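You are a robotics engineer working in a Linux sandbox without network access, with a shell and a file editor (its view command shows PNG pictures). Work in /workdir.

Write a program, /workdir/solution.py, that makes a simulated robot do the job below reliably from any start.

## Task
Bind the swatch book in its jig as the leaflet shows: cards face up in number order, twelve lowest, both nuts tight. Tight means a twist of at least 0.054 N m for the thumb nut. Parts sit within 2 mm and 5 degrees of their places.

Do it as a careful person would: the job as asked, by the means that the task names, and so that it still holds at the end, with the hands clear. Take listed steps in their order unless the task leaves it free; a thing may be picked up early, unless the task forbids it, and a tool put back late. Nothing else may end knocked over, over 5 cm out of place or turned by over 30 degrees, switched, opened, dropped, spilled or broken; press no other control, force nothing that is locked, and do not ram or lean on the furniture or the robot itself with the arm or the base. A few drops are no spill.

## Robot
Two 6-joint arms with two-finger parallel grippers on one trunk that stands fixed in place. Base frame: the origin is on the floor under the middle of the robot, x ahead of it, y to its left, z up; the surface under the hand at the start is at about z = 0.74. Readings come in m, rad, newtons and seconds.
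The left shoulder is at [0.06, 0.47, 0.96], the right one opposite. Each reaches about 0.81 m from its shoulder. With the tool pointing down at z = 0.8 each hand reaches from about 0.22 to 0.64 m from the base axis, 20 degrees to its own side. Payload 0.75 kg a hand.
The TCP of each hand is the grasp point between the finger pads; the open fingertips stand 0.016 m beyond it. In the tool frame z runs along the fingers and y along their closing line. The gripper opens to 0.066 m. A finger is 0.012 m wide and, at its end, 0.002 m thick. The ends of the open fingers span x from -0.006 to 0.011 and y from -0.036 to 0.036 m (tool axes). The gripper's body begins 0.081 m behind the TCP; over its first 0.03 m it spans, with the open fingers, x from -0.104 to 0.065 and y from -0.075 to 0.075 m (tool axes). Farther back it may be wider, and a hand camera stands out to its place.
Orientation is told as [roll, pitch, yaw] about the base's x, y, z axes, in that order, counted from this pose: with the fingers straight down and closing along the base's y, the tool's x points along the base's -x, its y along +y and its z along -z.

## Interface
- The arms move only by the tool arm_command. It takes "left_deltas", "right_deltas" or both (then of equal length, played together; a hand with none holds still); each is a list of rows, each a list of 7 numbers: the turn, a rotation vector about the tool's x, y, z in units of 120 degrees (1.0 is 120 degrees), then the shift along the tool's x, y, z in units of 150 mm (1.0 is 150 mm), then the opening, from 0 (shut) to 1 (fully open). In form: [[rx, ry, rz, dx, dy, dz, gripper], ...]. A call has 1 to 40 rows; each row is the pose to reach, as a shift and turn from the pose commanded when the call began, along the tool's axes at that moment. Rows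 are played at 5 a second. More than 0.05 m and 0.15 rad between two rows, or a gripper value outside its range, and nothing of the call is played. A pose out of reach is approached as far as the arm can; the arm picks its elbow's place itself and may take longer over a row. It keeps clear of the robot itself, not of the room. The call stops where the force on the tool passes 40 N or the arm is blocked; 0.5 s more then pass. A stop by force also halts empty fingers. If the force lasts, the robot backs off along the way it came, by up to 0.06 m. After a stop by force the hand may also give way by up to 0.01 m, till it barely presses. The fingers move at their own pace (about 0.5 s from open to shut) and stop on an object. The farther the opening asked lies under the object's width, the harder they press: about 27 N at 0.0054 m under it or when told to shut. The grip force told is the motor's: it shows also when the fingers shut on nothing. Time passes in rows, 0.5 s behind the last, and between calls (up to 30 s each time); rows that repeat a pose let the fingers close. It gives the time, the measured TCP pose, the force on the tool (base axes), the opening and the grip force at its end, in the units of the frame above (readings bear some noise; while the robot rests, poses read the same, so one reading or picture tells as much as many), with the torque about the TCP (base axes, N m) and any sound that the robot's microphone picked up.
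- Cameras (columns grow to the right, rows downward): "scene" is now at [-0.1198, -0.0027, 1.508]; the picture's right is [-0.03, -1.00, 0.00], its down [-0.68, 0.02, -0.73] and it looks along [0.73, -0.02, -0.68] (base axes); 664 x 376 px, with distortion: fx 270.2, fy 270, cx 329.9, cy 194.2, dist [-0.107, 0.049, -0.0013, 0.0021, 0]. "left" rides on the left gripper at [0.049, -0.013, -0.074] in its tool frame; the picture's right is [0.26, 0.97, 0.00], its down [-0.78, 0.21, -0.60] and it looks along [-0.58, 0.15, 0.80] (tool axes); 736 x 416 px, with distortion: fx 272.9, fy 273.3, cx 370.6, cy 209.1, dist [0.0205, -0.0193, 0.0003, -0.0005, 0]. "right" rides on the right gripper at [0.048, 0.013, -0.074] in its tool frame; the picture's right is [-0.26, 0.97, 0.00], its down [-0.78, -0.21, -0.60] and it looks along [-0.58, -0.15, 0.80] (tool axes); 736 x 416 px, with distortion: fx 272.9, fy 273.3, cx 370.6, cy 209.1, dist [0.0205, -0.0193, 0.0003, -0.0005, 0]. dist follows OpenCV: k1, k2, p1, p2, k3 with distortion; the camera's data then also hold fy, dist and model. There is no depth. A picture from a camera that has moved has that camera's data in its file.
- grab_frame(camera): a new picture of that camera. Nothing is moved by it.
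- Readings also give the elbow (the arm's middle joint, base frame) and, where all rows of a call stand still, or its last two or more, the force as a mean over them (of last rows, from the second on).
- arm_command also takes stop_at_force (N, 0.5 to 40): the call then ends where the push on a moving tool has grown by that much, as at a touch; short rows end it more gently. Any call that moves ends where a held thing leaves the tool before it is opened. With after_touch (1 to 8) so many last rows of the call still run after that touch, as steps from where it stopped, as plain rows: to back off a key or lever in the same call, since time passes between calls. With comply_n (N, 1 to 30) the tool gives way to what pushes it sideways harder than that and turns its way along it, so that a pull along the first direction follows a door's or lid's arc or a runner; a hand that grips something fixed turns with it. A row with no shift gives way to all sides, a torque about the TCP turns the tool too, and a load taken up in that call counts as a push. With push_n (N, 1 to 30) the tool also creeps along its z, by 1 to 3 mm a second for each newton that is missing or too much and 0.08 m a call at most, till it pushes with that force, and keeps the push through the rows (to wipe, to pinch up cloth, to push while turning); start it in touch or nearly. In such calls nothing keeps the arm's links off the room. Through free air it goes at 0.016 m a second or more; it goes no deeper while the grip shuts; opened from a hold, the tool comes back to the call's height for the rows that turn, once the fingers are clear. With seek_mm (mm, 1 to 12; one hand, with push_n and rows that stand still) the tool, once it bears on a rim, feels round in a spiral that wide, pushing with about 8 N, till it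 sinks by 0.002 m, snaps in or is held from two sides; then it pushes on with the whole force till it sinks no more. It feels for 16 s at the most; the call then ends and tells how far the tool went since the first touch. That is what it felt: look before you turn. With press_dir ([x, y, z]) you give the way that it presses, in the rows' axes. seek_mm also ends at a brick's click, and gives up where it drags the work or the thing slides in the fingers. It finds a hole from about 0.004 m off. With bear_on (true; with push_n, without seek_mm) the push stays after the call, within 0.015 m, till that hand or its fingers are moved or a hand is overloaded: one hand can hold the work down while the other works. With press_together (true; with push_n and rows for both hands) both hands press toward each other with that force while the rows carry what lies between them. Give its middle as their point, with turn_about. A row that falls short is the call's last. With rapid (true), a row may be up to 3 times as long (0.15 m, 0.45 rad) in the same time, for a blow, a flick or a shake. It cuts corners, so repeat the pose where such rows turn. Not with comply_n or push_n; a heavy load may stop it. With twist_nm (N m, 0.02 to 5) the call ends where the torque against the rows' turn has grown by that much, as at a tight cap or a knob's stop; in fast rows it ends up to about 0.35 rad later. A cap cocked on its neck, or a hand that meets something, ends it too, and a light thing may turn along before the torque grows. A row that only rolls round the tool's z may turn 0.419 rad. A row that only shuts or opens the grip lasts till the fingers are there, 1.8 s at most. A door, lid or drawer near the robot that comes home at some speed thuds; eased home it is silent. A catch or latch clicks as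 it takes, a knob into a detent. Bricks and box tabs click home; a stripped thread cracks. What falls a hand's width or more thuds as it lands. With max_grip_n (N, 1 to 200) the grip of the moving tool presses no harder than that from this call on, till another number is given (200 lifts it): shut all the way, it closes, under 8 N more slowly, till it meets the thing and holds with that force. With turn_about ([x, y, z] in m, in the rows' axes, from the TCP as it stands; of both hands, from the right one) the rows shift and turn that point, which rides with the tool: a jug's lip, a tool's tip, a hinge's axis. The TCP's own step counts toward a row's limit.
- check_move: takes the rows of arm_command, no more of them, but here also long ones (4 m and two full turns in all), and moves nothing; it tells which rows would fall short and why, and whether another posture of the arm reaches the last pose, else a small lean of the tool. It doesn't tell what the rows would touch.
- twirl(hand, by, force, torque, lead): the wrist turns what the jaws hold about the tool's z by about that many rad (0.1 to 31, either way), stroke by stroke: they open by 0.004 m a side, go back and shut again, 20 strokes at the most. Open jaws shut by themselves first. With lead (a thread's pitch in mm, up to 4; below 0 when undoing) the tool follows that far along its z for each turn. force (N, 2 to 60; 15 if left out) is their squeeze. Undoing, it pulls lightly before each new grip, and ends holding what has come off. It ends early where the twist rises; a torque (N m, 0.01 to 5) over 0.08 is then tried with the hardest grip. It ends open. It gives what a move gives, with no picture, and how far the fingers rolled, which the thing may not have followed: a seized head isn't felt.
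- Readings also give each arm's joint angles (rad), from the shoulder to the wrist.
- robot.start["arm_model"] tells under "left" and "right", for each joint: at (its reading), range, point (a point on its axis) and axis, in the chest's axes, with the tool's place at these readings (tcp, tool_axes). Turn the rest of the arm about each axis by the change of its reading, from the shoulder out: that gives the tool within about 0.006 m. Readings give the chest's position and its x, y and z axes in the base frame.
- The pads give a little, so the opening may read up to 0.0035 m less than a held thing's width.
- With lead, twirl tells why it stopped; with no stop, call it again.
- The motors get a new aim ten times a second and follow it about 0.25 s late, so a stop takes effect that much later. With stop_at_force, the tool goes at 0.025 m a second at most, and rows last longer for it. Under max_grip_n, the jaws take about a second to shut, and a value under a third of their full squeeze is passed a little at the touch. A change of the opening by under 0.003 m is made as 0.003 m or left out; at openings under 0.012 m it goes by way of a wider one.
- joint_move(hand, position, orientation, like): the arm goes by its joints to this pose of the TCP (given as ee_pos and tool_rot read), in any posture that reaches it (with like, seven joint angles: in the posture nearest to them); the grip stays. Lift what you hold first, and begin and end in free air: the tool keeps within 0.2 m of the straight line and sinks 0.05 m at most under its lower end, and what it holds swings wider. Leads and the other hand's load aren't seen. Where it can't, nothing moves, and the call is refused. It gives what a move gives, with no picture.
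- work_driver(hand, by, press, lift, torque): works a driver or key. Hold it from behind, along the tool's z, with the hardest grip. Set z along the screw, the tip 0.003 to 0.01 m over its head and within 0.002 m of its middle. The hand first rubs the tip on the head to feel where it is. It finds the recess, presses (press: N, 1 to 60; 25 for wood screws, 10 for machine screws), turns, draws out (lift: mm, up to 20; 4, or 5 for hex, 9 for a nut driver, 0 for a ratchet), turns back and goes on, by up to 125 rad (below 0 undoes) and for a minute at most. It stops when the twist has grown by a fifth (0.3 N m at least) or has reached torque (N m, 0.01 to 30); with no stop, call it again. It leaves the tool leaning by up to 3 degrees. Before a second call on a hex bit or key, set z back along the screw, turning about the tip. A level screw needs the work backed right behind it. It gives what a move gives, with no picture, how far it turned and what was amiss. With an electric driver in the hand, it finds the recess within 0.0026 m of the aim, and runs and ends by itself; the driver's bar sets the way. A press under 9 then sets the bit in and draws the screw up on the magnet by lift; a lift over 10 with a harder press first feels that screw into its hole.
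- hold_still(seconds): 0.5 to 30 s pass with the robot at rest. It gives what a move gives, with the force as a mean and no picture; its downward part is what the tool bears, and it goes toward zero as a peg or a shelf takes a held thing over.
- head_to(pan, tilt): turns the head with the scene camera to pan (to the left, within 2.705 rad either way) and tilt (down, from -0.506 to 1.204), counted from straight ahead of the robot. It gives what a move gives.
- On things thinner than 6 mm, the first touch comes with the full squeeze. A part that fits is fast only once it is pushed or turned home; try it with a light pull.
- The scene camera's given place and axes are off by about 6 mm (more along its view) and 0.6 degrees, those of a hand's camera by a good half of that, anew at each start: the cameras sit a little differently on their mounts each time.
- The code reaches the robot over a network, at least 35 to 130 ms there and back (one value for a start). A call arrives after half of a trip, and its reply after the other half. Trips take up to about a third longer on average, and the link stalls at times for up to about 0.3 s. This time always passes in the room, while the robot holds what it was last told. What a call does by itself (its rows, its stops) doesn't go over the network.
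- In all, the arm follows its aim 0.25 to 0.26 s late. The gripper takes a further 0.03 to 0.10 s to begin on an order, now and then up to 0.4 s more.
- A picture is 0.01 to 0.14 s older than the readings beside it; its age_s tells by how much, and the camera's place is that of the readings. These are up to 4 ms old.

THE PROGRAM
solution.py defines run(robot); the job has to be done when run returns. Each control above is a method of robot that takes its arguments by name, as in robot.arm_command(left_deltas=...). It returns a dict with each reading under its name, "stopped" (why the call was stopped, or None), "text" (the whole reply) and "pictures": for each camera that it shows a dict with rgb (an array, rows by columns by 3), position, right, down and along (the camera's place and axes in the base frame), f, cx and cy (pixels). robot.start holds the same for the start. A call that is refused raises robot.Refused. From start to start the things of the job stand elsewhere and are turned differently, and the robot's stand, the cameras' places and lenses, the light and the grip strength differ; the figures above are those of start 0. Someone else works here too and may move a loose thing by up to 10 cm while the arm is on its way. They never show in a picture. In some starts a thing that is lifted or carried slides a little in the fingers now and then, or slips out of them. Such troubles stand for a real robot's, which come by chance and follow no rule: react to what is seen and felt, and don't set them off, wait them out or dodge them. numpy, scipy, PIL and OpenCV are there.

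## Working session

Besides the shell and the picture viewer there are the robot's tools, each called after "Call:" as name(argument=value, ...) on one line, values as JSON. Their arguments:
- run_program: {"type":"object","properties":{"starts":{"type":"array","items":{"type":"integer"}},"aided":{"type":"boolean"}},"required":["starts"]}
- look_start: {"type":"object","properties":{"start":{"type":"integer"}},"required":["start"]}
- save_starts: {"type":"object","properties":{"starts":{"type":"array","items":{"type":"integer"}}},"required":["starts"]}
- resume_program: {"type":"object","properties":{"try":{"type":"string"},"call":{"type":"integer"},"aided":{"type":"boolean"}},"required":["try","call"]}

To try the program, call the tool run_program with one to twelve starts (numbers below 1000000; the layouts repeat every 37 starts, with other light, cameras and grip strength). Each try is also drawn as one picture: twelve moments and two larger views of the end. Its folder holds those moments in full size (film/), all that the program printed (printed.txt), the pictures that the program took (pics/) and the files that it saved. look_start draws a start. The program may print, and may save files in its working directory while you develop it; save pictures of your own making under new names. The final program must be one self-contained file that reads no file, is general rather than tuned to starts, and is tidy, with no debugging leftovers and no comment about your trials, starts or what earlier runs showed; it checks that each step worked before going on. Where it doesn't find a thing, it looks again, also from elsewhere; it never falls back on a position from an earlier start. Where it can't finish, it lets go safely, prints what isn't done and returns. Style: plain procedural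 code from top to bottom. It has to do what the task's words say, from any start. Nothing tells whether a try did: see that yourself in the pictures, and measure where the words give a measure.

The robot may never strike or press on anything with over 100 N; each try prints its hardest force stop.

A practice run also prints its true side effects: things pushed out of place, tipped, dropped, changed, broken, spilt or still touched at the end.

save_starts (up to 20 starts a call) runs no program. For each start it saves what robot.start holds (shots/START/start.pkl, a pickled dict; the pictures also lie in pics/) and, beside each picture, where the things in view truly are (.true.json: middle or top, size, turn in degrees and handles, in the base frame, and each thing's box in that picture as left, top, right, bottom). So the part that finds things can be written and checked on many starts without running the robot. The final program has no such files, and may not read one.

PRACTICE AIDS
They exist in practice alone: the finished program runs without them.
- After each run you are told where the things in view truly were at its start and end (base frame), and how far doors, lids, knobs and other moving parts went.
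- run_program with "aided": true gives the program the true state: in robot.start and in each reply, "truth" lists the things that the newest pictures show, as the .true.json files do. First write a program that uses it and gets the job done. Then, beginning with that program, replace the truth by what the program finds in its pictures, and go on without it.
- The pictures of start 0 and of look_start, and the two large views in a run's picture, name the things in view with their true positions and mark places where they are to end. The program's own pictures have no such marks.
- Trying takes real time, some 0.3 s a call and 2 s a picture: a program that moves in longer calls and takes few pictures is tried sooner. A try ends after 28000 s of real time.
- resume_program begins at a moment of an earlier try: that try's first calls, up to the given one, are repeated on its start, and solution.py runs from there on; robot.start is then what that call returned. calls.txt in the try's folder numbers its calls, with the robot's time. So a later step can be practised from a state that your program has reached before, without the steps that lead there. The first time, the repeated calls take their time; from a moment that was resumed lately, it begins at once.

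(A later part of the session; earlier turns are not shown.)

```bash
cd /workdir; cat src/g_plan.py src/h_hand.py
```

```text
# ---------------------------------------------------------------- planning grasps

# Points on one finger (y from its inner face) and on the gripper's body, in the tool frame.
FINGER_POINTS = np.array([(x, y, z) for z, xs, out in ((15.5, (-1, 3.5, 8.3), 2.3), (10, (-3, 3.5, 9.5), 4.8),
                                                       (2, (-6, 2, 11), 8), (-8, (-9.5, 2, 13), 12), (-20, (-14, -4, 6, 16), 17),
                                                       (-35, (-19, -7, 6, 19), 24), (-50, (-24, -8, 10, 30), 30))
                          for x in xs for y in (0, out / 2, out)]) * MM
BODY_POINTS = np.array([(x, y, z) for x in (-104, -70, -35, 0, 35, 65) for y in range(-75, 76, 25) for z in (-81, -111)]
                       + [(x, y, -68) for x in (35, 50, 65) for y in (-30, 0, 30)]) * MM
HOVER = 35 * MM
LEANS = np.arange(-40, 41, 5) * DEG


def ground(job, points, margin=0.0, without=()):
    """The height of whatever stands on the table at or within a margin of the points."""
    heights, flat = np.full(points.shape[:-1], TABLE), points[..., :2].reshape(-1, 2)
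    for thing in job.things:
        if thing.T is None or thing in without \
                or norm(np.clip(thing.T[:2, 3], flat.min(0), flat.max(0)) - thing.T[:2, 3]) > thing.shape.radius + margin:
            continue
        into = inv(thing.T[:2, :2]).T
        for z, box in thing.shape.tops:
            origin = apply(thing.T, UP * z)
            local = (points[..., :2] - origin[:2]) @ into
            top = origin[2] + local @ thing.T[2, :2]
            heights = np.where(inside(local[..., 0], local[..., 1], box, margin), np.maximum(heights, top), heights)
    return heights


def footprint(shape, spacing=4 * MM):
    """Points all over a part's face."""
    xs, ys = (np.linspace(*ends, int(np.ptp(ends) / spacing) + 1) for ends in shape.box.reshape(2, 2))
    return np.array([(x, y, 0.0) for x in xs for y in ys])


def finger_points(opening):
    return np.vstack([(FINGER_POINTS + (0, opening / 2, 0)) * (1, side, 1) for side in (1, -1)])


def is_clear(job, points, margin, without=()):
    return np.all(points[:, 2] > ground(job, points, margin, without) - 0.6 * MM)


def headroom(job, arm, T, margin):
    """How far a hand at T would have to rise for itself and its load to clear what stands within a margin."""
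    load = apply(arm.in_hand, footprint(arm.held.shape, 10 * MM) - UP * arm.held.shape.thick)
    points = apply(T, np.vstack([load, finger_points(arm.opening), BODY_POINTS]))
    return (ground(job, points, margin, [job.leaflet]) - points[:, 2]).max()


def crowding(job, thing, hand, width, opening):
    """A cost that grows as the fingers come closer to other things; endless if the hand would hit one."""
    if is_clear(job, apply(hand, BODY_POINTS) - UP * 8 * MM, 12 * MM):
        for cost, margin in ((0.0, 2.9 * MM), (1.0, 1.9 * MM), (3.0, 0.9 * MM)):
            if is_clear(job, apply(hand, finger_points(opening)), margin) \
                    and is_clear(job, apply(hand, finger_points(width)), margin, [thing]):
                return cost
    return np.inf


def strain(arm, hand, rise):
    """A cost that grows as the arm nears its limits at a pose and up to a rise above it; endless beyond them."""
    farthest = max(stretch(arm, hand), stretch(arm, shifted(hand, z=rise)))
    if farthest > REACH or too_near(hand) or abs(rolled := roll_and_lean(arm, hand)[0]) > 165 * DEG:
        return np.inf
    away, sense = wrist_centre(hand) - arm.shoulder, np.sign(arm.axes[0, 2])
    q = joints_for(arm, hand, np.r_[sense * np.arctan2(away[1], away[0]), arm.home[1:3], 0, arm.home[4], -sense * rolled])
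    if off_by(hand, true_pose(arm, q)) > 0.5 * MM or abs(q[5]) > 168 * DEG or q[4] < 12 * DEG:
        return np.inf
    return max(0.0, farthest - REACH + 0.025) / 0.012 + max(0.0, 30 * DEG - q[4]) / (10 * DEG) + (rolled / np.pi) ** 2


def within_reach(arm, hand, pivot):
    """A hand pose, pitched a little about its closing line through a pivot if the arm is too short for it."""
    for angle in np.array([0, 3, -3, 6, -6, 9, -9]) * DEG:
        pitched = pose(pivot, turn(hand[:3, 1] * angle)) @ pose(-pivot) @ hand
        if strain(arm, pitched, 15 * MM) < np.inf:
            return pitched
    raise Trouble(f"the {arm.held.name} has shifted too far in the fingers")


def grasps(job, thing, leans=LEANS, grips=None):
    """All ways to take a thing that the arms are long enough for, in its own frame, the best first."""
    options = []
    for hold, lean in itertools.product(grips or thing.shape.grips, leans):
        across = turn(UP * hold.yaw)[:, 1]
        for rank, depth in enumerate(hold.depths):
            hand = hand_pose(hold.at + UP * (4.7 * MM * abs(np.sin(lean)) - depth), hold.yaw, across * lean)
            hand = hand @ pose(UP * hold.inset)
            if thing.shape is NUT and lean == 0:
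                hand[:2, 3] = 0
            options += [Record(arm=arm, hand=hand, width=hold.width, opening=hold.opening, depth=depth, firm=hold.firm,
                               cost=hold.cost + 0.7 * rank + (lean / (22 * DEG)) ** 2, effort=None)
                        for arm in job.arms if stretch(arm, thing.T @ hand) < REACH]
    return sorted(options, key=lambda option: option.cost)


def weigh_pickup(job, thing, option):
    """Work out, once, what it costs to get the fingers to a grasp and how far they open for it."""
    if option.effort is None:
        hand, option.effort = thing.T @ option.hand, np.inf
        start = strain(option.arm, hand, HOVER)
        for extra, opening in ((0.0, option.opening), (0.8, option.width + 6 * MM)):
            if start + extra < option.effort:
                effort = start + extra + crowding(job, thing, hand, option.width, opening)
                if effort < option.effort:
                    option.effort, option.opening = effort, opening
    return option.effort


def plan_grasp(job, thing, options, goals, landing=False):
    """The best of the grasps with which the hand also gets to one of the goals; or None.

    With landing, the thing is only set down at the goal, where the fingers need room too.
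    """
    best, least, patience = None, np.inf, 40
    for option in options:
        if option.cost >= least or not patience:
            break
        arm = option.arm
        ends = [k for k, goal in enumerate(goals) if stretch(arm, goal @ option.hand) < REACH and (landing or option.firm)]
        if not ends or option.cost + weigh_pickup(job, thing, option) >= least:
            continue
        patience -= landing
        for k in ends:
            hand = goals[k] @ option.hand
            cost = option.cost + option.effort + strain(arm, hand, 0.06)
            if cost < least and not (landing and crowding(job, thing, hand, option.width, option.opening) > 0):
                best, least = Record(**vars(option), goal=k, total=cost), cost
    return best


def free_spots(job, thing, yaw):
    """Poses at which a part would lie flat and free on the boards, on the cards or on the book's front cover."""
    shape, spots = thing.shape, []
    cards = [other for other in job.things if other.shape in (CARD, FRONT) and not other.placed and other is not thing]
    hosts = job.boards + [job.front] * job.front.placed
    centres = np.vstack([apply(host.T, footprint(Record(box=host.shape.box - np.sign(host.shape.box) * 15 * MM), 14 * MM))
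                         for host in hosts])
    face = footprint(shape, 5 * MM if shape.box is PLATE else 3 * MM)
    points = centres[:, None] + apply(level_pose(0, 0, 0, yaw), face)
    levels = ground(job, points, 7 * MM, [thing]).max(1)
    borne = ground(job, points, -1.5 * MM, [thing]) > levels[:, None] - 1 * MM
    on_cards = (ground(job, points, 12 * MM, [other for other in job.things if other not in cards]) > TABLE).any(1)
    spread = 0.4 * shape.box[1::2] + (8 * MM * (shape is BACK), 0)
    quarters = [np.all(face[:, :2] * signs > spread, axis=1) for signs in itertools.product((1, -1), repeat=2)]
    for centre, level, touching, covering in zip(centres, levels, borne, on_cards):
        if level > TABLE + 3 * MM and all(touching[quarter].any() for quarter in quarters) and (shape is BACK or not covering):
            spots.append((0.2 * covering - 0.1 * touching.mean(), level_pose(*centre[:2], level + shape.thick, yaw)))
    return spots


# ---------------------------------------------------------------- handling

def fit_in_hand(job, arm):
    """Measure how the hand holds its thing.  Gives the view, with the thing masked out."""
    view, thing = hand_view(arm), arm.held
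    doubt = np.r_[3 * MM, 0.15 * MM + 0.02 * abs(arm.in_hand[0, 3]), 1.5 * MM, 1.5 * DEG, 3 * DEG, 1.5 * DEG]
    fits = [fit_thing(job, [view], thing, arm.T @ arm.in_hand, doubt, True)]
    if fits[0].score < SURE:
        slips = [pose(np.array(shift) * MM) for shift in ((5, 0, 0), (-5, 0, 0), (0, 0, 5), (0, 0, -5))]
        slips += [pose(TIP, turn((0, angle * DEG, 0))) @ pose(-TIP) for angle in (-24, -12, 12, 24) if thing.shape is not NUT]
        fits[0].score += 0.06
        fits = ranked(fits + [fit_thing(job, [view], thing, arm.T @ slip @ arm.in_hand, doubt, True) for slip in slips])
    if fits[0].score < 0.62:
        raise Trouble(f"the hand does not show the {thing.name} as it should")
    arm.in_hand = inv(arm.T) @ fits[0].T
    mask_out(view, apply(fits[0].T, corners_of(thing.shape)), 3)
    return view


def way_out(job, thing):
    """The shortest slide that brings a thing out from under others."""
    face = apply(thing.T, footprint(thing.shape))
    below = [other for other in job.things if other.shape not in (CARD, FRONT) or other.placed or other is thing]
    for length, angle in itertools.product(np.arange(0, 60, 5) * MM, ALL_ROUND):
        slide = length * np.array([np.cos(angle), np.sin(angle), 0])
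        if np.all(ground(job, face + slide, 1 * MM + 2 * MM * (length > 0), below) < face[:, 2] + 3 * MM):
            return slide
    return np.zeros(3)


def reach_for(job, thing, grasp):
    """Look at a thing from above its grasp, and bring the fingers down to that."""
    arm, planned = grasp.arm, thing.T
    arm.grip = grasp.opening
    travel(job, arm, shifted(planned @ grasp.hand, z=HOVER))
    if thing in job.parts:
        if not sight(job, view_of(job, arm, thing), thing):
            raise Trouble(f"the {thing.name} is not where it was")
        if off_by(planned @ grasp.hand, thing.T @ grasp.hand, finger_points(grasp.opening)[:9]) > 6 * MM:
            raise Moved(f"the {thing.name} lies a little differently")
    hand = thing.T @ grasp.hand
    creep(arm, shifted(hand, z=HOVER - 12 * MM), 5 * MM)
    settle(arm, shifted(hand, z=max(grasp.depth, 6 * MM) + 5 * MM), (0.9 if thing.shape is NUT else 1.5) * MM)
    lower(arm, hand)


def is_gripping(arm, width):
    return -4.5 * MM < arm.opening - width < 2.5 * MM


def take_hold(job, thing, grasp):
    reach_for(job, thing, grasp)
    set_grip(grasp.arm, 0, thing.shape.force)
    if not is_gripping(grasp.arm, grasp.width):
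        raise Trouble(f"the fingers have missed the {thing.name}")


def lift(job, arm):
    """Raise the held thing straight up until it is clear of what is beside it."""
    creep(arm, shifted(arm.T, z=max(15 * MM, headroom(job, arm, arm.T, 3 * MM) + 6 * MM)), 5 * MM, free=False)


def pick(job, thing, grasp):
    arm = grasp.arm
    take_hold(job, thing, grasp)
    slide = way_out(job, thing)
    arm.held, arm.in_hand, arm.grasp = thing, inv(grasp.hand), grasp
    arm.in_hand[[0, 2], 3] = (inv(arm.T) @ thing.T)[[0, 2], 3]
    arm.origin, thing.T = shifted(thing.T, *slide), None
    if slide.any():
        creep(arm, shifted(arm.T, *slide[:2], 1 * MM), free=False)
    lift(job, arm)
    fit_in_hand(job, arm)


def let_go(arm, rise=HOVER):
    """Open the fingers and draw them straight up."""
    if arm.held:
        arm.held.T, arm.held = arm.T @ arm.in_hand, None
    set_grip(arm, max(arm.grip, arm.opening + 10 * MM))
    move(arm, shifted(arm.T, z=rise), step=8 * MM)


def set_down(job, arm, spot):
    thing = arm.held
    travel(job, arm, shifted(spot @ inv(arm.in_hand), z=25 * MM))
    fit_in_hand(job, arm)
    hand = within_reach(arm, spot @ inv(arm.in_hand), spot[:3, 3])
    creep(arm, shifted(hand, z=16 * MM), 5 * MM)
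    settle(arm, shifted(hand, z=8 * MM), 2 * MM)
    lower(arm, hand)
    let_go(arm)
    thing.T = level_pose(*thing.T[:2, 3], spot[2, 3], yaw_of(thing.T))
    if not sight(job, view_of(job, arm, thing), thing):
        raise Trouble(f"the {thing.name} does not lie where it was put")


def put_aside(job, thing, goals=None, leans=LEANS):
    """Move a part to a free spot; with goals, to one from which a new grasp takes it there."""
    yaws = [yaw_of(job.jig.T)] + [yaw_of(thing.T)] * (thing.shape is not NUT)
    handy = job.jig.T[:3, 3] if job.front.placed else nearer_arm(job, thing.T[:3, 3]).shoulder * (1, 0.6, 1) + (0.28, 0, 0)
    spots = [(cost + norm(spot[:2, 3] - handy[:2]) + 0.2 * k, spot) for k, yaw in enumerate(yaws)
             for cost, spot in free_spots(job, thing, yaw)]
    tried, choice, here, options = [], None, thing.T, grasps(job, thing)
    for _, spot in sorted(spots, key=lambda spot: spot[0]):
        if any(off_by(spot, other, HOLES) < 0.035 for other in tried + [here]) or len(tried) > 15:
            continue
        tried.append(spot)
        ends = [spot @ level_pose(0, 0, 0, yaw) for yaw in thing.shape.turns]
        grasp = plan_grasp(job, thing, options, ends, landing=True)
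        if grasp:
            thing.T = spot
            onward = goals is None or plan_grasp(job, thing, grasps(job, thing, leans), goals)
            thing.T = here
            if onward or not choice:
                choice = grasp, ends[grasp.goal]
            if onward:
                break
    if not choice:
        raise Trouble(f"there is no way to take the {thing.name}")
    pick(job, thing, choice[0])
    set_down(job, choice[0].arm, choice[1])


def put_back(job, arm):
    """Lay the held thing where it came from or, if it lay badly there, on a free spot near by."""
    spot, grasp = arm.origin, arm.grasp
    if tilt_of(spot) > 4 * DEG or spot[2, 3] > ON_RAILS + 15 * MM or arm.held.shape is NUT:
        spots = sorted((free for _, free in free_spots(job, arm.held, yaw_of(spot))), key=lambda free: off_by(free, spot))
        spot = next((free for free in spots if strain(arm, free @ grasp.hand, HOVER) < np.inf), spot)
    lift(job, arm)
    travel(job, arm, shifted(spot @ grasp.hand, z=25 * MM))
    lower(arm, shifted(spot @ grasp.hand, z=1 * MM))


def free_hands(job):
    """Put back what a hand still holds, and draw the open hands up."""
    for arm in job.arms:
        if arm.held:
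            set_grip(arm, 0, arm.held.shape.force)
            if is_gripping(arm, arm.grasp.width):
                put_back(job, arm)
        if arm.grip == 0 or apply(arm.T, TIP)[2] < FREE_AIR - 10 * MM:
            let_go(arm)


def persist(job, thing, step, *arguments, attempts=10):
    """Try a step with a thing until it works.  After a mishap the hands are freed and the thing is looked for."""
    upset = False
    for attempts_left in reversed(range(attempts)):
        try:
            if upset:
                recover(job, thing)
            return step(job, *arguments)
        except Trouble as trouble:
            if not attempts_left:
                raise
            upset = not isinstance(trouble, Moved)
            if upset:
                print(f"{trouble}; trying again")


def recover(job, thing):
    free_hands(job)
    if thing is job.jig or thing in job.parts:
        locate_book(job)
    if thing in job.parts:
        locate(job, thing)
```

```bash
cd /workdir; cat src/i_book.py src/j_job.py
```

```text
# ---------------------------------------------------------------- stacking the book

def stack_height(job):
    return sum(thing.shape.thick for thing in job.things if thing.placed and thing.shape in (CARD, FRONT, BAR))


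def free_posts(job):
    return HOLES[sum(nut.placed for nut in job.nuts):]


def seats(job, part):
    """The poses in which a part has its place in the book; for a nut, on the tip of a free post."""
    if part is job.back:
        return [job.jig.T @ pose(UP * (JIG_BED + THICK))]
    if part.shape is NUT:
        place = free_posts(job)[0] + UP * (POST_HEIGHT + NUT_HEIGHT)
    else:
        place = HOLES.mean(0) - part.shape.marks.mean(0) + UP * (stack_height(job) + part.shape.thick)
    return [job.back.T @ level_pose(*place, yaw) for yaw in part.shape.turns]


def is_seated(job, part, tolerance=2 * MM):
    corners = corners_of(part.shape)
    misses = [apply(part.T, corners) - apply(seat, corners) for seat in seats(job, part)]
    return any(np.abs(miss[:, 2]).max() < tolerance and np.abs(miss).max() < 9 * MM for miss in misses)


def is_entered(job, part):
    """Has the part gone into the jig's pocket, or onto the posts?"""
    if part is job.back:
        return is_seated(job, part, 2.5 * MM)
    holes = apply(inv(job.back.T) @ part.T, part.shape.marks - UP * part.shape.thick)
    return norm(holes[:, None, :2] - free_posts(job)[:, :2], axis=2).min(1).max() < 3.5 * MM \
        and holes[:, 2].max() < POST_HEIGHT - 1.2 * MM


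def sight_posts(job, view):
    """Measure where the free posts stand, and tell if they are there."""
    for nut in job.nuts:
        if nut.placed:
            mask_out(view, apply(nut.T, corners_of(NUT)), 3)
    posts, before = free_posts(job), job.back.T
    doubt = np.r_[[4 * MM] * 2, 0.25 * MM * len(posts) ** 2, [0.2 * DEG] * 2, 1.5 * DEG]
    fits = [fit_edges([view], posts_shape(posts, stack_height(job)), shifted(before, x * MM, y * MM), doubt, True)
            for x, y in ((0, 0), (4, 0), (-4, 0), (0, 4), (0, -4))]
    fit = max(fits, key=lambda fit: fit.support * min(1.0, fit.seen / 0.6) - off_by(fit.T, before, posts) / 0.1)
    if fit.support < 0.65 or fit.seen < 0.55:
        return False
    move_along(book_of(job), before, fit.T)
    job.back.T = level_pose(*fit.T[:3, 3], yaw_of(fit.T))
    return True


def take_aim(job, arm, hand):
    """Look at the held part and at what it goes into, from beside and above the hand's pose at the entry."""
    part, hand = arm.held, shifted(hand, z=22 * MM)
    target = apply(job.jig.T, (JIG_STRIPE[0], 0, 0)) if part is job.back else \
        apply(job.back.T, free_posts(job).mean(0) + UP * POST_HEIGHT)
    local = apply(inv(hand), target)
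    aside = np.sign((arm.shoulder - target) @ hand[:3, 1]) * (arm.grasp.width / 2 + 30 * MM + 8 * MM * (part is job.back))
    for side in (1, 1.3, -1):
        step = hand[:3, :2] @ (local[0] - 30 * MM, local[1] + side * aside)
        travel(job, arm, shifted(hand, *step - hand[:3, 2] * step[2] / hand[2, 2]))
        view = fit_in_hand(job, arm)
        if sight(job, view, job.jig) if part is job.back else sight_posts(job, view):
            return
    raise Trouble("the jig is not where it was")


def line_up(arm, hand, points, tolerance):
    """Come down to just over a pose, with some points of the held part exactly over their places."""
    move(arm, shifted(hand, z=22 * MM), step=0.015)
    creep(arm, shifted(hand, z=13 * MM))
    creep(arm, shifted(hand, z=7 * MM))
    settle(arm, shifted(hand, z=3 * MM), tolerance, points, 10)


def insert(job, arm, which):
    """Lower the held part into the jig's pocket or onto the posts."""
    part = arm.held
    marks, entry = part.shape.marks, JIG_WALLS - JIG_BED if part is job.back else POST_HEIGHT - stack_height(job)
    for _ in range(4):
        take_aim(job, arm, shifted(seats(job, part)[which], z=entry) @ inv(arm.in_hand))
        seat = seats(job, part)[which]
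        mouth = shifted(seat, z=entry)
        hand = within_reach(arm, mouth @ inv(arm.in_hand), apply(mouth, marks.mean(0) - UP * part.shape.thick))
        line_up(arm, hand, apply(arm.in_hand, marks), 1.2 * MM if part is job.back else 0.7 * MM)
        lower(arm, shifted(hand, z=-4.5 * MM), 1.2 * MM)
        fit_in_hand(job, arm)
        if apply(arm.T @ arm.in_hand, marks)[:, 2].max() < mouth[2, 3] - 2 * MM:
            break
        creep(arm, shifted(hand, z=15 * MM), 5 * MM, free=False)
    else:
        raise Trouble(f"the {part.name} does not go into its place")
    room = apply(hand, finger_points(arm.opening))[:, 2].min() - (seat[2, 3] - part.shape.thick + 1 * MM)
    lower(arm, shifted(hand, z=-min(entry, room)), 4 * MM)
    let_go(arm, max(HOVER, 10 * MM - arm.grasp.depth))
    part.T = seat
    if not sight(job, view_of(job, arm, part), part) or not is_entered(job, part):
        raise Trouble(f"the {part.name} does not lie in its place")


def press_home(job, part):
    """Press a part down with the shut fingers if it has stuck on the posts."""
    touches = [grip(0 if part is job.bar else 30, 0, yaw, 0, (-1,), room=0) for yaw in (0, 180, 90, 270)]
    for _ in range(2):
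        touch = None if is_seated(job, part) else plan_grasp(job, part, grasps(job, part, grips=touches), [part.T])
        if touch:
            reach_for(job, part, touch)
            arm, seat = touch.arm, min(seats(job, part), key=lambda seat: off_by(seat, part.T, HOLES))
            lower(arm, shifted(arm.T, z=(seat @ touch.hand)[2, 3] - 2.5 * MM - arm.T[2, 3]))
            let_go(arm)
            part.T = seat
            if not sight(job, view_of(job, arm, part), part):
                raise Trouble(f"the {part.name} does not lie in its place")
    if not is_seated(job, part, 4 * MM):
        raise Trouble(f"the {part.name} does not go down the posts")


# ---------------------------------------------------------------- the nuts

PITCH = 0.8 * MM
STROKE = 160 * DEG                              # of the wrist, to either side
TIGHT = 0.065                                   # N m beyond the wrist's own friction


def upright_hand(arm, point, rolled):
    """The hand pointing straight down, with its axis meeting a point between its fingertips and its wrist rolled so far."""
    hand = hand_pose(point, facing_yaw(arm, point) - rolled)
    return pose(np.r_[point[:2], hand[2, 3]], hand[:3, :3])


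def start_nut(job, arm):
    """Set the held nut on its post and turn it under a light push, until it sinks as its thread takes."""
    nut = arm.held

    def on_tip():
        middle = seats(job, nut)[0][:3, 3] - UP * NUT_HEIGHT / 2
        hand, held = upright_hand(arm, middle, -140 * DEG), apply(arm.in_hand, -UP * NUT_HEIGHT / 2)
        return shifted(hand, *middle - apply(hand, held)), held

    for _ in range(3):
        take_aim(job, arm, on_tip()[0])
        hand, held = on_tip()
        if norm(held[:2]) > 2.5 * MM or tilt_of(arm.in_hand) > 6 * DEG:
            raise Trouble(f"the {nut.name} sits askew in the fingers")
        line_up(arm, hand, held, 0.6 * MM)
        lower(arm, shifted(hand, z=-3 * MM), 1.2 * MM)
        roll(arm, 280 * DEG)
        if arm.T[2, 3] < hand[2, 3] - 1.5 * MM:
            let_go(arm)
            return
        creep(arm, shifted(arm.T, z=15 * MM), 5 * MM, free=False)
    raise Trouble(f"the {nut.name} does not take on its post")


def grip_nut(job, arm, nut, level):
    """Roll the open hand back above a nut on its post, and grip that with the fingertips at a level."""
    roll(arm, -STROKE - wrist_roll(arm))
    fit = fit_thing(job, [hand_view(arm)], nut, nut.T, LEVEL, True)
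    if fit.score > FOUND and norm(fit.T[:2, 3] - nut.T[:2, 3]) < 6 * MM:
        nut.T = level_pose(*fit.T[:2, 3], nut.T[2, 3], 0)
    hand = upright_hand(arm, np.r_[nut.T[:2, 3], level], -STROKE)
    creep(arm, shifted(hand, z=14 * MM), 4 * MM)
    creep(arm, shifted(hand, z=5 * MM))
    settle(arm, hand, 0.7 * MM, TIP * UP, 8)
    set_grip(arm, 0)
    if not is_gripping(arm, 2 * NUT_RADIUS):
        raise Trouble(f"the fingers have missed the {nut.name}")


def turn_nut(arm, nut, angle, twists):
    """Turn a gripped nut by up to an angle and add the twists felt to the list.  Tells if it has become tight."""
    first = len(twists)
    while angle > 0.05:
        idle = np.median(twists[:max(first, len(twists) - 4)])
        step = min(angle, 0.2 if max(twists[-2:]) > idle + 0.05 else 0.8)
        twists.append(roll(arm, step))
        angle, nut.T = angle - step, shifted(nut.T, z=-PITCH * step / (2 * np.pi))
        if len(twists) >= first + 4 and np.mean(twists[-4:]) > idle + TIGHT:
            return True
    return False


def tighten(job, nut):
    """Run a nut down its post, stroke by stroke, until two grips in a row have felt it tight."""
    place = nut.T[:3, 3].copy()
    seated = job.back.T[2, 3] + stack_height(job) + NUT_HEIGHT
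    arm = min(job.arms, key=lambda arm: stretch(arm, upright_hand(arm, place, 0)))
    arm.grip, nut.T = 2 * NUT_RADIUS + 12 * MM, level_pose(*place, 0)
    travel(job, arm, upright_hand(arm, place + UP * 22 * MM, -STROKE))
    twists, tight = [roll(arm, 0.4) for _ in range(8)], 0
    for _ in range(20):
        grip_nut(job, arm, nut, seated - 6 * MM)
        to_go = (nut.T[2, 3] - seated) / PITCH * 2 * np.pi
        tight = (tight + 1) * turn_nut(arm, nut, np.clip(to_go, 2.0, 2 * STROKE), twists)
        nut.T[2, 3] = max(nut.T[2, 3], seated)
        let_go(arm, 22 * MM)
        if tight == 2:
            break
    else:
        raise Trouble(f"the {nut.name} does not become tight")
    if not close_look(job, nut, nut.T[:3, 3], 0.015) or not is_entered(job, nut) or nut.T[2, 3] > seated + 2 * MM:
        raise Trouble(f"the {nut.name} is not down on the bar")


# ---------------------------------------------------------------- bringing things within reach

def rests_on(thing, host):
    x, y, z = apply(inv(host.T) @ thing.T, footprint(thing.shape) - UP * thing.shape.thick).T
    return thing is not host and np.any(inside(x, y, host.shape.box, 1 * MM) & (np.abs(z) < 2 * MM))


def board_under(job, thing):
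    return next((board for board in job.boards if thing.T[2, 3] > BOARD_TOP + 2 * MM
                 and inside(*apply(inv(board.T), thing.T[:3, 3])[:2], board.shape.box)), None)


def with_load(job, carrier):
    """The jig or a board, and the parts on it."""
    if carrier is job.jig:
        return book_of(job)
    return [carrier] + [part for part in job.parts if not part.placed and board_under(job, part) is carrier]


def shove(arm, way):
    """Move over the table against a load, leading the hand on by what that holds it back.  Gives the way made."""
    start, goal = arm.T, shifted(arm.T, *way)
    creep(arm, goal, 6 * MM, free=False)
    creep(arm, shifted(goal, *np.clip((goal - arm.T)[:2, 3], -0.02, 0.02)), 4 * MM, free=False)
    move(arm, arm.T)
    return (arm.T - start)[:2, 3]


def drag(job, thing, way):
    """Grip the jig or a board and slide it over the table."""
    grasp = plan_grasp(job, thing, grasps(job, thing), [shifted(thing.T, *way)])
    if not grasp:
        raise Trouble(f"there is no way to take the {thing.name}")
    take_hold(job, thing, grasp)
    job.homes.setdefault(thing, thing.T)
    made = shove(grasp.arm, way)
    for other in with_load(job, thing):
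        other.T = shifted(other.T, *made)
    let_go(grasp.arm)


def jig_draw(job):
    """How far the jig must come toward the robot for both hands to lay cards and for one to stand over the posts."""
    for draw in np.arange(0, 0.16, 0.005):
        back = shifted(job.jig.T, x=-draw) @ pose(UP * (JIG_BED + THICK))
        laying = [back @ hand_pose((20 * MM, 0, 0.06), 0, (0, np.sign(arm.shoulder[1]) * 25 * DEG, 0)) for arm in job.arms]
        turning = [back @ hand_pose(hole + UP * 0.07, 0) for hole in HOLES]
        if all(stretch(arm, hand) < REACH - 0.015 for arm, hand in zip(job.arms, laying)) \
                and all(min(stretch(arm, hand) for arm in job.arms) < REACH - 0.012 for hand in turning):
            break
    return draw


def draw_jig(job):
    """Clear the way and draw the jig within reach of both hands."""
    draw = jig_draw(job)
    if draw > 8 * MM:
        lane = JIG_PLATE + np.array([-1, 1, -1, 1]) * 15 * MM + (0, 0, 0, draw)
        for thing in [job.bar, job.back] + job.nuts:
            if inside(*apply(inv(job.jig.T) @ thing.T, footprint(thing.shape)).T[:2], lane).any() and not board_under(job, thing):
                persist(job, thing, put_aside, thing, attempts=6)
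        locate(job, job.jig)
        drag(job, job.jig, (-jig_draw(job), 0))
        locate(job, job.jig)
        if jig_draw(job) > 15 * MM:
            raise Moved("the jig has not come far enough")


def draw_board(job, board, part):
    """Draw a board toward the robot until a part on it is in easy reach."""
    here = part.T
    for draw in np.arange(0.02, 0.081, 0.01):
        part.T = shifted(here, x=-draw)
        easy = any(option.cost < 2.5 and stretch(option.arm, part.T @ option.hand) < REACH - 0.012
                   for option in grasps(job, part))
        part.T = here
        if easy:
            break
    drag(job, board, (-draw, 0))
    expected, others = part.T, [other for other in with_load(job, board) if other is not part]
    locate(job, part)
    move_along(others, expected, part.T)


def push_back(job, thing):
    """Return the jig or a board to the place from which it was drawn."""
    for _ in range(3):
        way = (job.homes[thing] - thing.T)[:2, 3]
        if norm(way) < 20 * MM or way[0] < 10 * MM:
            return
        if thing is job.jig:
            locate_book(job)
            push = plan_grasp(job, thing, grasps(job, thing, grips=JIG_PUSHES), [shifted(thing.T, x=way[0])])
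            if not push:
                raise Trouble("there is no way to push the jig back")
            reach_for(job, thing, push)
            made = shove(push.arm, (way[0] + 4 * MM, 0))
            for other in book_of(job):
                other.T = shifted(other.T, *made - (4 * MM, 0))
            move(push.arm, shifted(push.arm.T, x=-10 * MM), aloft(shifted(push.arm.T, x=-10 * MM)), step=10 * MM)
            locate_book(job)
        else:
            drag(job, thing, way)


# ---------------------------------------------------------------- the job

def make_job(robot):
    job = Record(arms=[make_arm(robot, side) for side in ("left", "right")], homes={},
                 cards=[make_thing(f"card {number}", CARD, number) for number in range(12, 0, -1)],
                 back=make_thing("back cover", BACK), front=make_thing("front cover", FRONT), bar=make_thing("spine bar", BAR),
                 nuts=[make_thing(f"{which} nut", NUT) for which in ("first", "second")],
                 jig=make_thing("jig", JIG), leaflet=make_thing("leaflet", LEAFLET),
                 boards=[make_thing("left board", board_shape(RAILS)), make_thing("right board", board_shape(SHORT_RAILS))])
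    job.parts = [job.back] + job.cards + [job.front, job.bar] + job.nuts
    job.things = job.parts + job.boards + [job.jig, job.leaflet]
    return job


def board_pose(cards):
    """The pose of a board, from those of its cards that lie on one grid."""
    def on_grid(anchor):
        places = [inv(anchor) @ T for T in cards]
        return np.array([T[:2, 3] for T in places if abs(yaw_of(T)) < 3 * DEG
                         and np.abs(wrap(T[:2, 3] / SLOTS * 2 * np.pi) * SLOTS / (2 * np.pi)).max() < 7 * MM])

    anchor = max(cards, key=lambda T: len(on_grid(T)))
    middle = (on_grid(anchor).min(0) + on_grid(anchor).max(0)) / 2
    return level_pose(*apply(anchor, (*middle, 0))[:2], BOARD_TOP, np.median([yaw_of(T) for T in cards]))


def find_things(job):
    """Calibrate the arms on the cards and find all the other things."""
    places = survey(job.arms)
    for card in job.cards:
        card.T = places.get(card.number)
    ys = np.sort([T[1, 3] for T in places.values()])
    gap = np.diff(ys).argmax()
    for board, side in zip(job.boards, (1, -1)):
        board.T = board_pose([T for T in places.values() if side * (T[1, 3] - ys[gap:gap + 2].mean()) > 0])
    search(job, [job.jig], (job.boards[0].T[:3, 3] + job.boards[1].T[:3, 3]) / 2)
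    job.leaflet.T = level_pose(job.jig.T[0, 3] + 0.19, job.jig.T[1, 3], TABLE, np.pi / 2)
    search(job, [thing for thing in job.things if thing.T is None], job.boards[1].T[:3, 3])


def fetch(job, part):
    """Pick a part up so that the hand can put it into the book.  Gives the grasp."""
    for other in job.parts:
        if not other.placed and rests_on(other, part):
            persist(job, other, put_aside, other, attempts=6)
    goals, leans = seats(job, part), [0.0] if part.shape is NUT else LEANS
    grasp, board = plan_grasp(job, part, grasps(job, part, leans), goals), board_under(job, part)
    far = stretch(nearer_arm(job, part.T[:3, 3]), part.T @ hand_pose((0, 0, 0), 0)) > REACH - 0.03
    if part.shape.box is PLATE and part is not job.back and board and far and (not grasp or grasp.total > 5) and board not in job.homes:
        draw_board(job, board, part)
        raise Moved(f"the {part.name} has been drawn nearer")
    if not grasp or (part.shape is NUT and likelihood(job, part, part.T) < 1):
        put_aside(job, part, goals, leans)
        raise Moved(f"the {part.name} has been laid ready")
    pick(job, part, grasp)
    return grasp


def fit_part(job, part):
    if not is_entered(job, part):
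        grasp = fetch(job, part)
        if part.shape is NUT:
            start_nut(job, grasp.arm)
        else:
            insert(job, grasp.arm, grasp.goal)
    if part.shape is NUT:
        tighten(job, part)
    elif part is not job.back:
        press_home(job, part)
    part.placed = True


def withdraw(job):
    free_hands(job)
    for arm in job.arms:
        park(arm)


def run(robot):
    job = make_job(robot)
    try:
        persist(job, None, find_things, attempts=2)
        persist(job, job.jig, draw_jig, attempts=4)
        for part in job.parts:
            persist(job, part, fit_part, part)
        for thing in job.homes:
            persist(job, thing, push_back, thing, attempts=3)
        persist(job, None, withdraw, attempts=3)
        print("The swatch book is bound.")
    except Trouble as trouble:
        print(f"Stopped: {trouble}.  Not done:", ", ".join(part.name for part in job.parts if not part.placed) or "tidying up")
        with contextlib.suppress(Trouble):
            persist(job, None, withdraw, attempts=3)
```

```bash
cd /workdir; cat dev.py main_dev.py res.sh build.sh dry.py; cat lg.sh tr.sh
```

```text
# dev hooks: record views, compare with truth, checkpoints
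import sys,pickle,time,copy,traceback,inspect
sys.path.insert(0,'/workdir')
import book
from book import *
np.set_printoptions(precision=2,suppress=True,linewidth=200)
NAMES='lemon ochre orange scarlet rose violet ultramarine turquoise sap burnt slate lamp'.split()
VIEWS=[];TAG=[''];CALLS=[0];TR={};NOW=[0.0];CK={};T0=time.time()
def log(*a): print(f'[{CALLS[0]} {NOW[0]:.0f}s v{len(VIEWS)-1}]',*a,file=open('log.txt','a'))
def hook(name):
    def deco(f):
        old=getattr(book,name);new=lambda *a,**k:f(old,*a,**k);setattr(book,name,new);globals()[name]=new;return new
    return deco
@hook('hand_view')
def _(old,arm):
    v=old(arm)
    VIEWS.append(dict(side=arm.side,q=arm.q,T=v.T,tool=arm.T,opening=arm.opening,lens={k:x for k,x in v.lens.items() if k!='rgb'},png=cv2.imencode('.png',v.lens['rgb'])[1],free=cv2.imencode('.png',v.free)[1],t=arm.reply['t'],tag=inspect.stack()[2].function,marks=[]))
    return v
SH={k:getattr(book,k) for k in'CARD FRONT BACK BAR NUT JIG'.split()}
def shname(s): return next(k for k,v in SH.items() if v is s)
def desc(T): return f'{T[:3,3]*1e3-(0,0,740)} y{np.degrees(yaw_of(T)):.1f} t{np.degrees(tilt_of(T)):.1f}'
def tru(thing):
    t=TR.get(NAMES[thing.number-1] if thing.number else {'jig':'binding'}.get(thing.name,thing.name.split()[0]))
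    return f" true {np.array(t['centre'])*1e3-(0,0,740)} y{(t['yaw']+360)%360-180:.1f} t{t.get('tilt')}" if t else ''
BEST=[None]
@hook('fit_thing')
def _(old,job,views,thing,*a,**k):
    f=old(job,views,thing,*a,**k)
    if BEST[0] is None or f.score>=BEST[0].score: BEST[0]=f
    return f
def best(thing):
    f=BEST[0];BEST[0]=None
    if f is None: return 'none'
    VIEWS[-1]['marks'].append((shname(thing.shape),f.T));return f's{f.score:.2f}/{f.support:.2f}/{f.seen:.2f}'
@hook('sight')
def _(old,job,view,thing):
    BEST[0]=None;was=thing.T;r=old(job,view,thing);log('sight',thing.name,r,best(thing),desc(thing.T),'d',(thing.T-was)[:3,3]*1e3,tru(thing),swatch_colour(view,thing.T) if thing.number else '');return r
@hook('close_look')
def _(old,job,thing,*a):
    BEST[0]=None;r=old(job,thing,*a);log('close',thing.name,f'{r:.2f}',best(thing),desc(thing.T) if r else a[0],tru(thing));return r
@hook('fit_in_hand')
def _(old,job,arm):
    BEST[0]=None;was=arm.in_hand
    try: return old(job,arm)
    finally: d=difference(arm.in_hand,was);log('inhand',best(arm.held),'d',d[:3]*1e3,np.degrees(d[3:]),f'open {arm.opening*1e3:.1f} F{arm.reply[arm.side+"_gripper_force"]}')
@hook('sight_posts')
def _(old,job,view):
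    was=job.back.T;EF.clear();r=old(job,view);VIEWS[-1]['marks'].append((stack_height(job),job.back.T));P=free_posts(job).mean(0)
    log('posts',r,'d',(apply(job.back.T,P)-apply(was,P))*1e3,f'y{np.degrees(yaw_of(job.back.T)):.1f} z{job.back.T[2,3]*1e3-740:.1f}',' '.join(f'{f.support:.2f}/{f.seen:.1f}' for f in EF));return r
EF=[]
@hook('fit_edges')
def _(old,*a,**k):
    f=old(*a,**k);EF.append(f);del EF[:-5];return f
@hook('turn_nut')
def _(old,arm,nut,angle,tw):
    n=len(tw);z=arm.T[2,3]
    try: r=old(arm,nut,angle,tw);return r
    finally: log(f'turn {angle:.1f} idle {np.median(tw[:n]):.3f}',np.array(tw[n:]),f'nut {desc(nut.T)} tips {z*1e3-755.5:.1f}->{arm.T[2,3]*1e3-755.5:.1f} xy',(arm.T-nut.T)[:2,3]*1e3,f'open {arm.opening*1e3:.1f} F{arm.reply[arm.side+"_gripper_force"]}')
@hook('grip_nut')
def _(old,job,arm,nut,level):
    BEST[0]=None;was=nut.T;old(job,arm,nut,level);log('gripnut',best(nut),'d',(nut.T-was)[:3,3]*1e3)
@hook('roll')
def _(old,arm,a):
    z=arm.T[2,3];r=old(arm,a)
    if arm.held: log(f'roll {a:.1f} twist {r:.2f} dz {(arm.T[2,3]-z)*1e3:.1f} nut',desc(arm.T@arm.in_hand))
    return r
@hook('shove')
def _(old,arm,way):
    r=old(arm,way);log('shove',np.array(way)*1e3,r*1e3);return r
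@hook('lose_aim')
def _(old,arm):
    log('ADRIFT',arm.side,inspect.stack()[4].function,inspect.stack()[5].function,desc(arm.T),str(arm.reply.get('stopped') or arm.reply.get('text'))[:100].replace('\n',' '));old(arm)
@hook('settle')
def _(old,arm,goal,tol=1.5e-3,points=TIP,tries=6):
    c=CALLS[0];r=old(arm,goal,tol,points,tries)
    if tol<1.3e-3: log(f'settle {CALLS[0]-c} calls',(apply(arm.T,points)-apply(goal,points)).reshape(-1,3).mean(0)*1e3)
    return r
@hook('lower')
def _(old,arm,goal,*a):
    c=CALLS[0];old(arm,goal,*a)
    log(f'lower {CALLS[0]-c}',(apply(arm.T,TIP)-apply(goal,TIP))*1e3)
def said(*a):
    print(*a);log('TROUBLE',*a)
book.print=said
@hook('recover')
def _(old,job,thing):
    checkpoint(job,'upset',thing);old(job,thing)
@hook('reach_for')
def _(old,job,thing,g):
    log('TAKE',thing.name,g.arm.side,f'cost{g.total:.1f} lean{np.degrees(tilt_of(g.hand)):.0f} at',apply(g.hand,TIP)*1e3,f'w{g.width*1e3:.0f} o{g.opening*1e3:.0f}');old(job,thing,g)
def save(**k): pickle.dump(dict(views=VIEWS,ck=CK,truth=TR,**k),open('log.pkl','wb'))
def load_view(d):
    v=make_view(dict(d['lens'],rgb=cv2.imdecode(d['png'],1)),d['T']);v.free=cv2.imdecode(d['free'],0);v.tool=d['tool'];v.q=d['q'];v.opening=d['opening'];v.side=d['side'];v.tag=d.get('tag');v.marks=d.get('marks',[]);return v
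def truth(r): return {t['name'].split()[0]:t for t in r.get('truth',[])}
def armstate(arm): return {k:copy.deepcopy(v) for k,v in vars(arm).items() if k not in('robot','reply','held','grasp','sightings','fingers')}
def checkpoint(job,name,upset=None):
    CK[CALLS[0]]=dict(arms=[armstate(a) for a in job.arms],things={t.name:(t.T,t.placed) for t in job.things},
        held=[(a.held.name,{k:v for k,v in vars(a.grasp).items() if k!='arm'}) if a.held else None for a in job.arms],
        homes={t.name:T for t,T in job.homes.items()},upset=upset and upset.name,more={k:v for k,v in vars(job).items() if isinstance(v,(np.ndarray,float,int))})
    log('CHECKPOINT',name,f'real {time.time()-T0:.0f}s')
    if name=='upset' or name in('found','spine bar'): save()
def restore(robot,run,call,start=None):
    c=pickle.load(open(f'/workdir/runs/{run}/log.pkl','rb'))['ck'][call]
    r=Record(start=pickle.load(open('/workdir/shots/0/start.pkl','rb')));job=make_job(r);by={t.name:t for t in job.things}
    for a,s,h in zip(job.arms,c['arms'],c['held']):
        vars(a).update(s);a.robot=robot;a.reply={'t':0,a.side+'_gripper_force':0}
        if h: a.held=by[h[0]];a.grasp=Record(arm=a,**h[1])
    for n,(T,p) in c['things'].items(): by[n].T,by[n].placed=T,p
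    job.homes={by[n]:T for n,T in c.get('homes',{}).items()};job.upset=by.get(c.get('upset'));vars(job).update(c['more']);CALLS[0]=call
    return job
def watch(robot):
    TR.update(truth(robot.start))
    for name in'arm_command grab_frame twirl hold_still joint_move'.split():
        def w(f):
            def g(**k):
                CALLS[0]+=1;r=f(**k);TR.update(truth(r));NOW[0]=r.get('t',NOW[0]);return r
            return g
        setattr(robot,name,w(getattr(robot,name)))

def failed():
    log(traceback.format_exc());print(traceback.format_exc().splitlines()[-1])
import sys,os
sys.path.insert(0,'/workdir')
from dev import *
RESUME=None
def run(robot):
    watch(robot);job=restore(robot,*RESUME) if RESUME else make_job(robot)
    try:
        if not RESUME:
            persist(job,None,find_things,attempts=2);checkpoint(job,'found')
        elif job.upset: recover(job,job.upset)
        if not job.back.placed:
            persist(job,job.jig,draw_jig,attempts=4);checkpoint(job,'drawn')
        for part in job.parts:
            if not part.placed:
                persist(job,part,fit_part,part);checkpoint(job,part.name)
        for thing in job.homes:
            persist(job,thing,push_back,thing,attempts=3);checkpoint(job,'back '+thing.name)
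        persist(job,None,withdraw,attempts=3);log('DONE');print('DONE')
    except Exception:
        failed()
        try: withdraw(job)
        except Trouble: pass
    finally:
        save()
sh build.sh; sed "s/^RESUME=None/RESUME=('$1',$2)/" main_dev.py > solution.py
cd /workdir; cat src/[a-z]_*.py | sed -e :a -e '/^\n*$/{$d;N;ba' -e '}' > book.py
# kinematic dry run of the planner on true layouts
import sys,json,pickle,time
import book
from book import *
from dev import NAMES
import importlib;importlib.reload(book)
from book import *
def true_job(s,rng):
    job=make_job(Record(start=pickle.load(open(f'shots/{s}/start.pkl','rb'))));tr={}
    for c in('left','right','scene'): tr.update({t['name'].split()[0]:t for t in json.load(open(f'shots/{s}/pics/000_{c}.true.json'))['things']})
    P=lambda t,z:level_pose(*t['centre'][:2],z,np.radians(t['yaw']+180))
    ref=None
    for c in job.cards+[job.front]:
        t=tr.get(NAMES[c.number-1] if c.number else 'front')
        c.T=P(t,ON_RAILS) if t else None
    if any(c.T is None for c in job.cards+[job.front]) or 'back' not in tr or 'spine' not in tr: return None
    job.jig.T=P(tr['binding'],TABLE+JIG_BASE);jy=job.jig.T[1,3]
    for b,side in zip(job.boards,(1,-1)): b.T=board_pose([c.T for c in job.cards if side*(c.T[1,3]-jy)>0])
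    job.boards[1].T=board_pose([c.T for c in job.cards+[job.front] if c.T[1,3]<jy]) if 0 else job.boards[1].T
    job.leaflet.T=level_pose(job.jig.T[0,3]+.19,jy,TABLE,np.pi/2)
    t=tr['back'];job.back.T=P(t,t['foot_top_z'][0]+.003+.065*np.sin(np.radians(t['tilt'])))
    t=tr['spine'];job.bar.T=P(t,t['centre'][2]+.002)
    for n in job.nuts:
        while 1:
            T=level_pose(*job.boards[1].T[:2,3]+rng.uniform(-.22,.22,2),0,0);g=ground(job,apply(T,footprint(NUT)),.002)
            if np.ptp(g)<1e-3 and g.max()<ON_RAILS+.001 and T[0,3]>.27 and T[1,3]>-.6: break
        n.T=shifted(T,z=g.max()+.01)
    return job
EV=[]
from builtins import print
def ev(t,g,k=''): EV.append(f"{k}{t.name.replace('card ','').split()[0][:3]}{g.arm.side[0].upper()}"+(f'({g.total:.0f})' if g.total>3 else ''))
def pick(job,t,g):
    if t.shape is not CARD or g.total>3: ev(t,g)
    g.arm.held,g.arm.in_hand,g.arm.grasp=t,inv(g.hand),g;t.T=None
def set_down(job,arm,spot): arm.held.T,arm.held=spot,None;EV[-1]='~'+EV[-1]
def insert(job,arm,k): arm.held.T=seats(job,arm.held)[k];arm.held=None
def start_nut(job,arm):
    h=upright_hand(arm,seats(job,arm.held)[0][:3,3],-140*DEG)
    if strain(arm,h,.025)>3: EV.append(f'NUTSTRAIN{strain(arm,h,.025):.0f}')
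    arm.held.T=shifted(seats(job,arm.held)[0],z=-.007);arm.held=None
def take_hold(job,t,g): ev(t,g,'>');g.arm.T=t.T@g.hand
def shove(arm,way): EV[-1]+=f'{way[0]*1e3:.0f}';return np.array(way)
def reach_for(job,t,g): ev(t,g,'>>')
for n in'pick set_down insert start_nut take_hold shove reach_for'.split(): setattr(book,n,globals()[n])
for n in'tighten locate locate_book let_go move recover'.split(): setattr(book,n,lambda *a,**k:None)
book.print=lambda *a:None
if __name__=='__main__':
  for s in map(int,sys.argv[1:]) if sys.argv[1:] else range(37):
    job=true_job(s,np.random.default_rng(s));EV.clear();t0=time.time()
    if not job: print(s,'incomplete truth');continue
    try:
        persist(job,job.jig,book.draw_jig,attempts=2)
        for p in job.parts: persist(job,p,book.fit_part,p,attempts=4)
        for t in job.homes: book.push_back(job,t)
    except Trouble as e: EV.append('FAIL '+str(e))
    print(s,f'{time.time()-t0:.0f}s',' '.join(EV),flush=True)
# lg.sh run [from-pattern]
f=$(ls -d runs/$1*|head -1)/log.txt; grep -v '^ ' $f | sed -n "/${2:-CHECKPOINT found}/,\$p" | sed 's/  */ /g' | cut -c1-${3:-170}
# tr.sh run [before] [width]: the lines before each trouble
f=$(ls -d runs/$1*|head -1)/log.txt; grep -v '^ ' $f | grep -v CHECKPOINT | sed 's/  */ /g; s/ true .*//; s/stopped in row . (.* hand): //; s/; the commanded.*//' | grep -B${2:-3} --no-group-separator -E 'TROUBLE|Error|book.Trouble' | cut -c1-${3:-130}
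```

```bash
cd /workdir; sh res.sh 025_start27 743; head -5 solution.py; grep -n CHECKPOINT runs/025_start27/log.txt | tail -5
```

```text
import sys,os
sys.path.insert(0,'/workdir')
from dev import *
RESUME=('025_start27',743)
def run(robot):
312:[805 1234s v183] CHECKPOINT upset real 2171s
322:[828 1274s v190] CHECKPOINT upset real 2235s
335:[857 1333s v199] CHECKPOINT upset real 2368s
346:[886 1387s v206] CHECKPOINT upset real 2484s
358:[912 1438s v213] CHECKPOINT upset real 2625s
```

Call:
resume_program(try="025_start27", call=743, aided=true)

```text
start 27: the program ran to its end; ended at 1524 s after 193 calls; force stops 0; side effects: none; picture: runs/026_start27/film.png
truly, at the start (base frame, m): binding jig middle [0.435, 0.06, 0.757], turned -90.0 degrees; back cover middle [0.56, -0.378, 0.77], turned 173.0 degrees; lemon yellow swatch card middle [0.474, 0.285, 0.755], turned -87.0 degrees; ochre swatch card middle [0.395, -0.127, 0.755], turned -92.0 degrees; orange swatch card middle [0.302, 0.426, 0.755], turned -87.0 degrees; scarlet swatch card middle [0.556, 0.29, 0.755], turned -87.0 degrees; rose swatch card middle [0.47, -0.28, 0.755], turned -92.0 degrees; violet swatch card middle [0.384, 0.43, 0.755], turned -87.0 degrees; ultramarine swatch card middle [0.388, -0.276, 0.755], turned -92.0 degrees; turquoise swatch card middle [0.466, 0.435, 0.755], turned -87.0 degrees; sap green swatch card middle [0.311, 0.276, 0.755], turned -87.0 degrees; burnt sienna swatch card middle [0.477, -0.13, 0.755], turned -92.0 degrees; slate grey swatch card middle [0.548, 0.439, 0.755], turned -87.0 degrees; lamp black swatch card middle [0.393, 0.28, 0.755], turned -87.0 degrees; front cover middle [0.559, -0.134, 0.755], turned -92.0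 degrees; spine bar middle [0.281, 0.1, 0.742], turned -161.0 degrees
truly, at the end (base frame, m): binding jig middle [0.41, 0.056, 0.757], turned -90.0 degrees; back cover middle [0.41, 0.055, 0.795], turned -90.0 degrees; lemon yellow swatch card middle [0.411, 0.055, 0.804], turned -89.0 degrees; ochre swatch card middle [0.411, 0.055, 0.801], turned -89.0 degrees; orange swatch card middle [0.413, 0.055, 0.798], turned -88.0 degrees; scarlet swatch card middle [0.413, 0.055, 0.795], turned -88.0 degrees; rose swatch card middle [0.41, 0.055, 0.793], turned -90.0 degrees; violet swatch card middle [0.41, 0.055, 0.79], turned -90.0 degrees; ultramarine swatch card middle [0.409, 0.055, 0.787], turned -91.0 degrees; turquoise swatch card middle [0.41, 0.055, 0.784], turned -90.0 degrees; sap green swatch card middle [0.409, 0.055, 0.781], turned -90.0 degrees; burnt sienna swatch card middle [0.41, 0.055, 0.778], turned -90.0 degrees; slate grey swatch card middle [0.41, 0.055, 0.775], turned -90.0 degrees; lamp black swatch card middle [0.41, 0.055, 0.772], turned -90.0 degrees; front cover middle [0.41, 0.055, 0.807], turned -90.0 degrees; spine bar middle [0.41, 0.109, 0.811], turned -89.0 degrees
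the fingers have missed the first nut; trying again
the first nut is not where it was; trying again
the first nut is not where it was; trying again
the first nut is not where it was; trying again
the first nut is not where it was; trying again
the first nut is not where it was; trying again
the first nut is not where it was; trying again
the first nut is not where it was; trying again
book.Trouble: the first nut is not where it was
```

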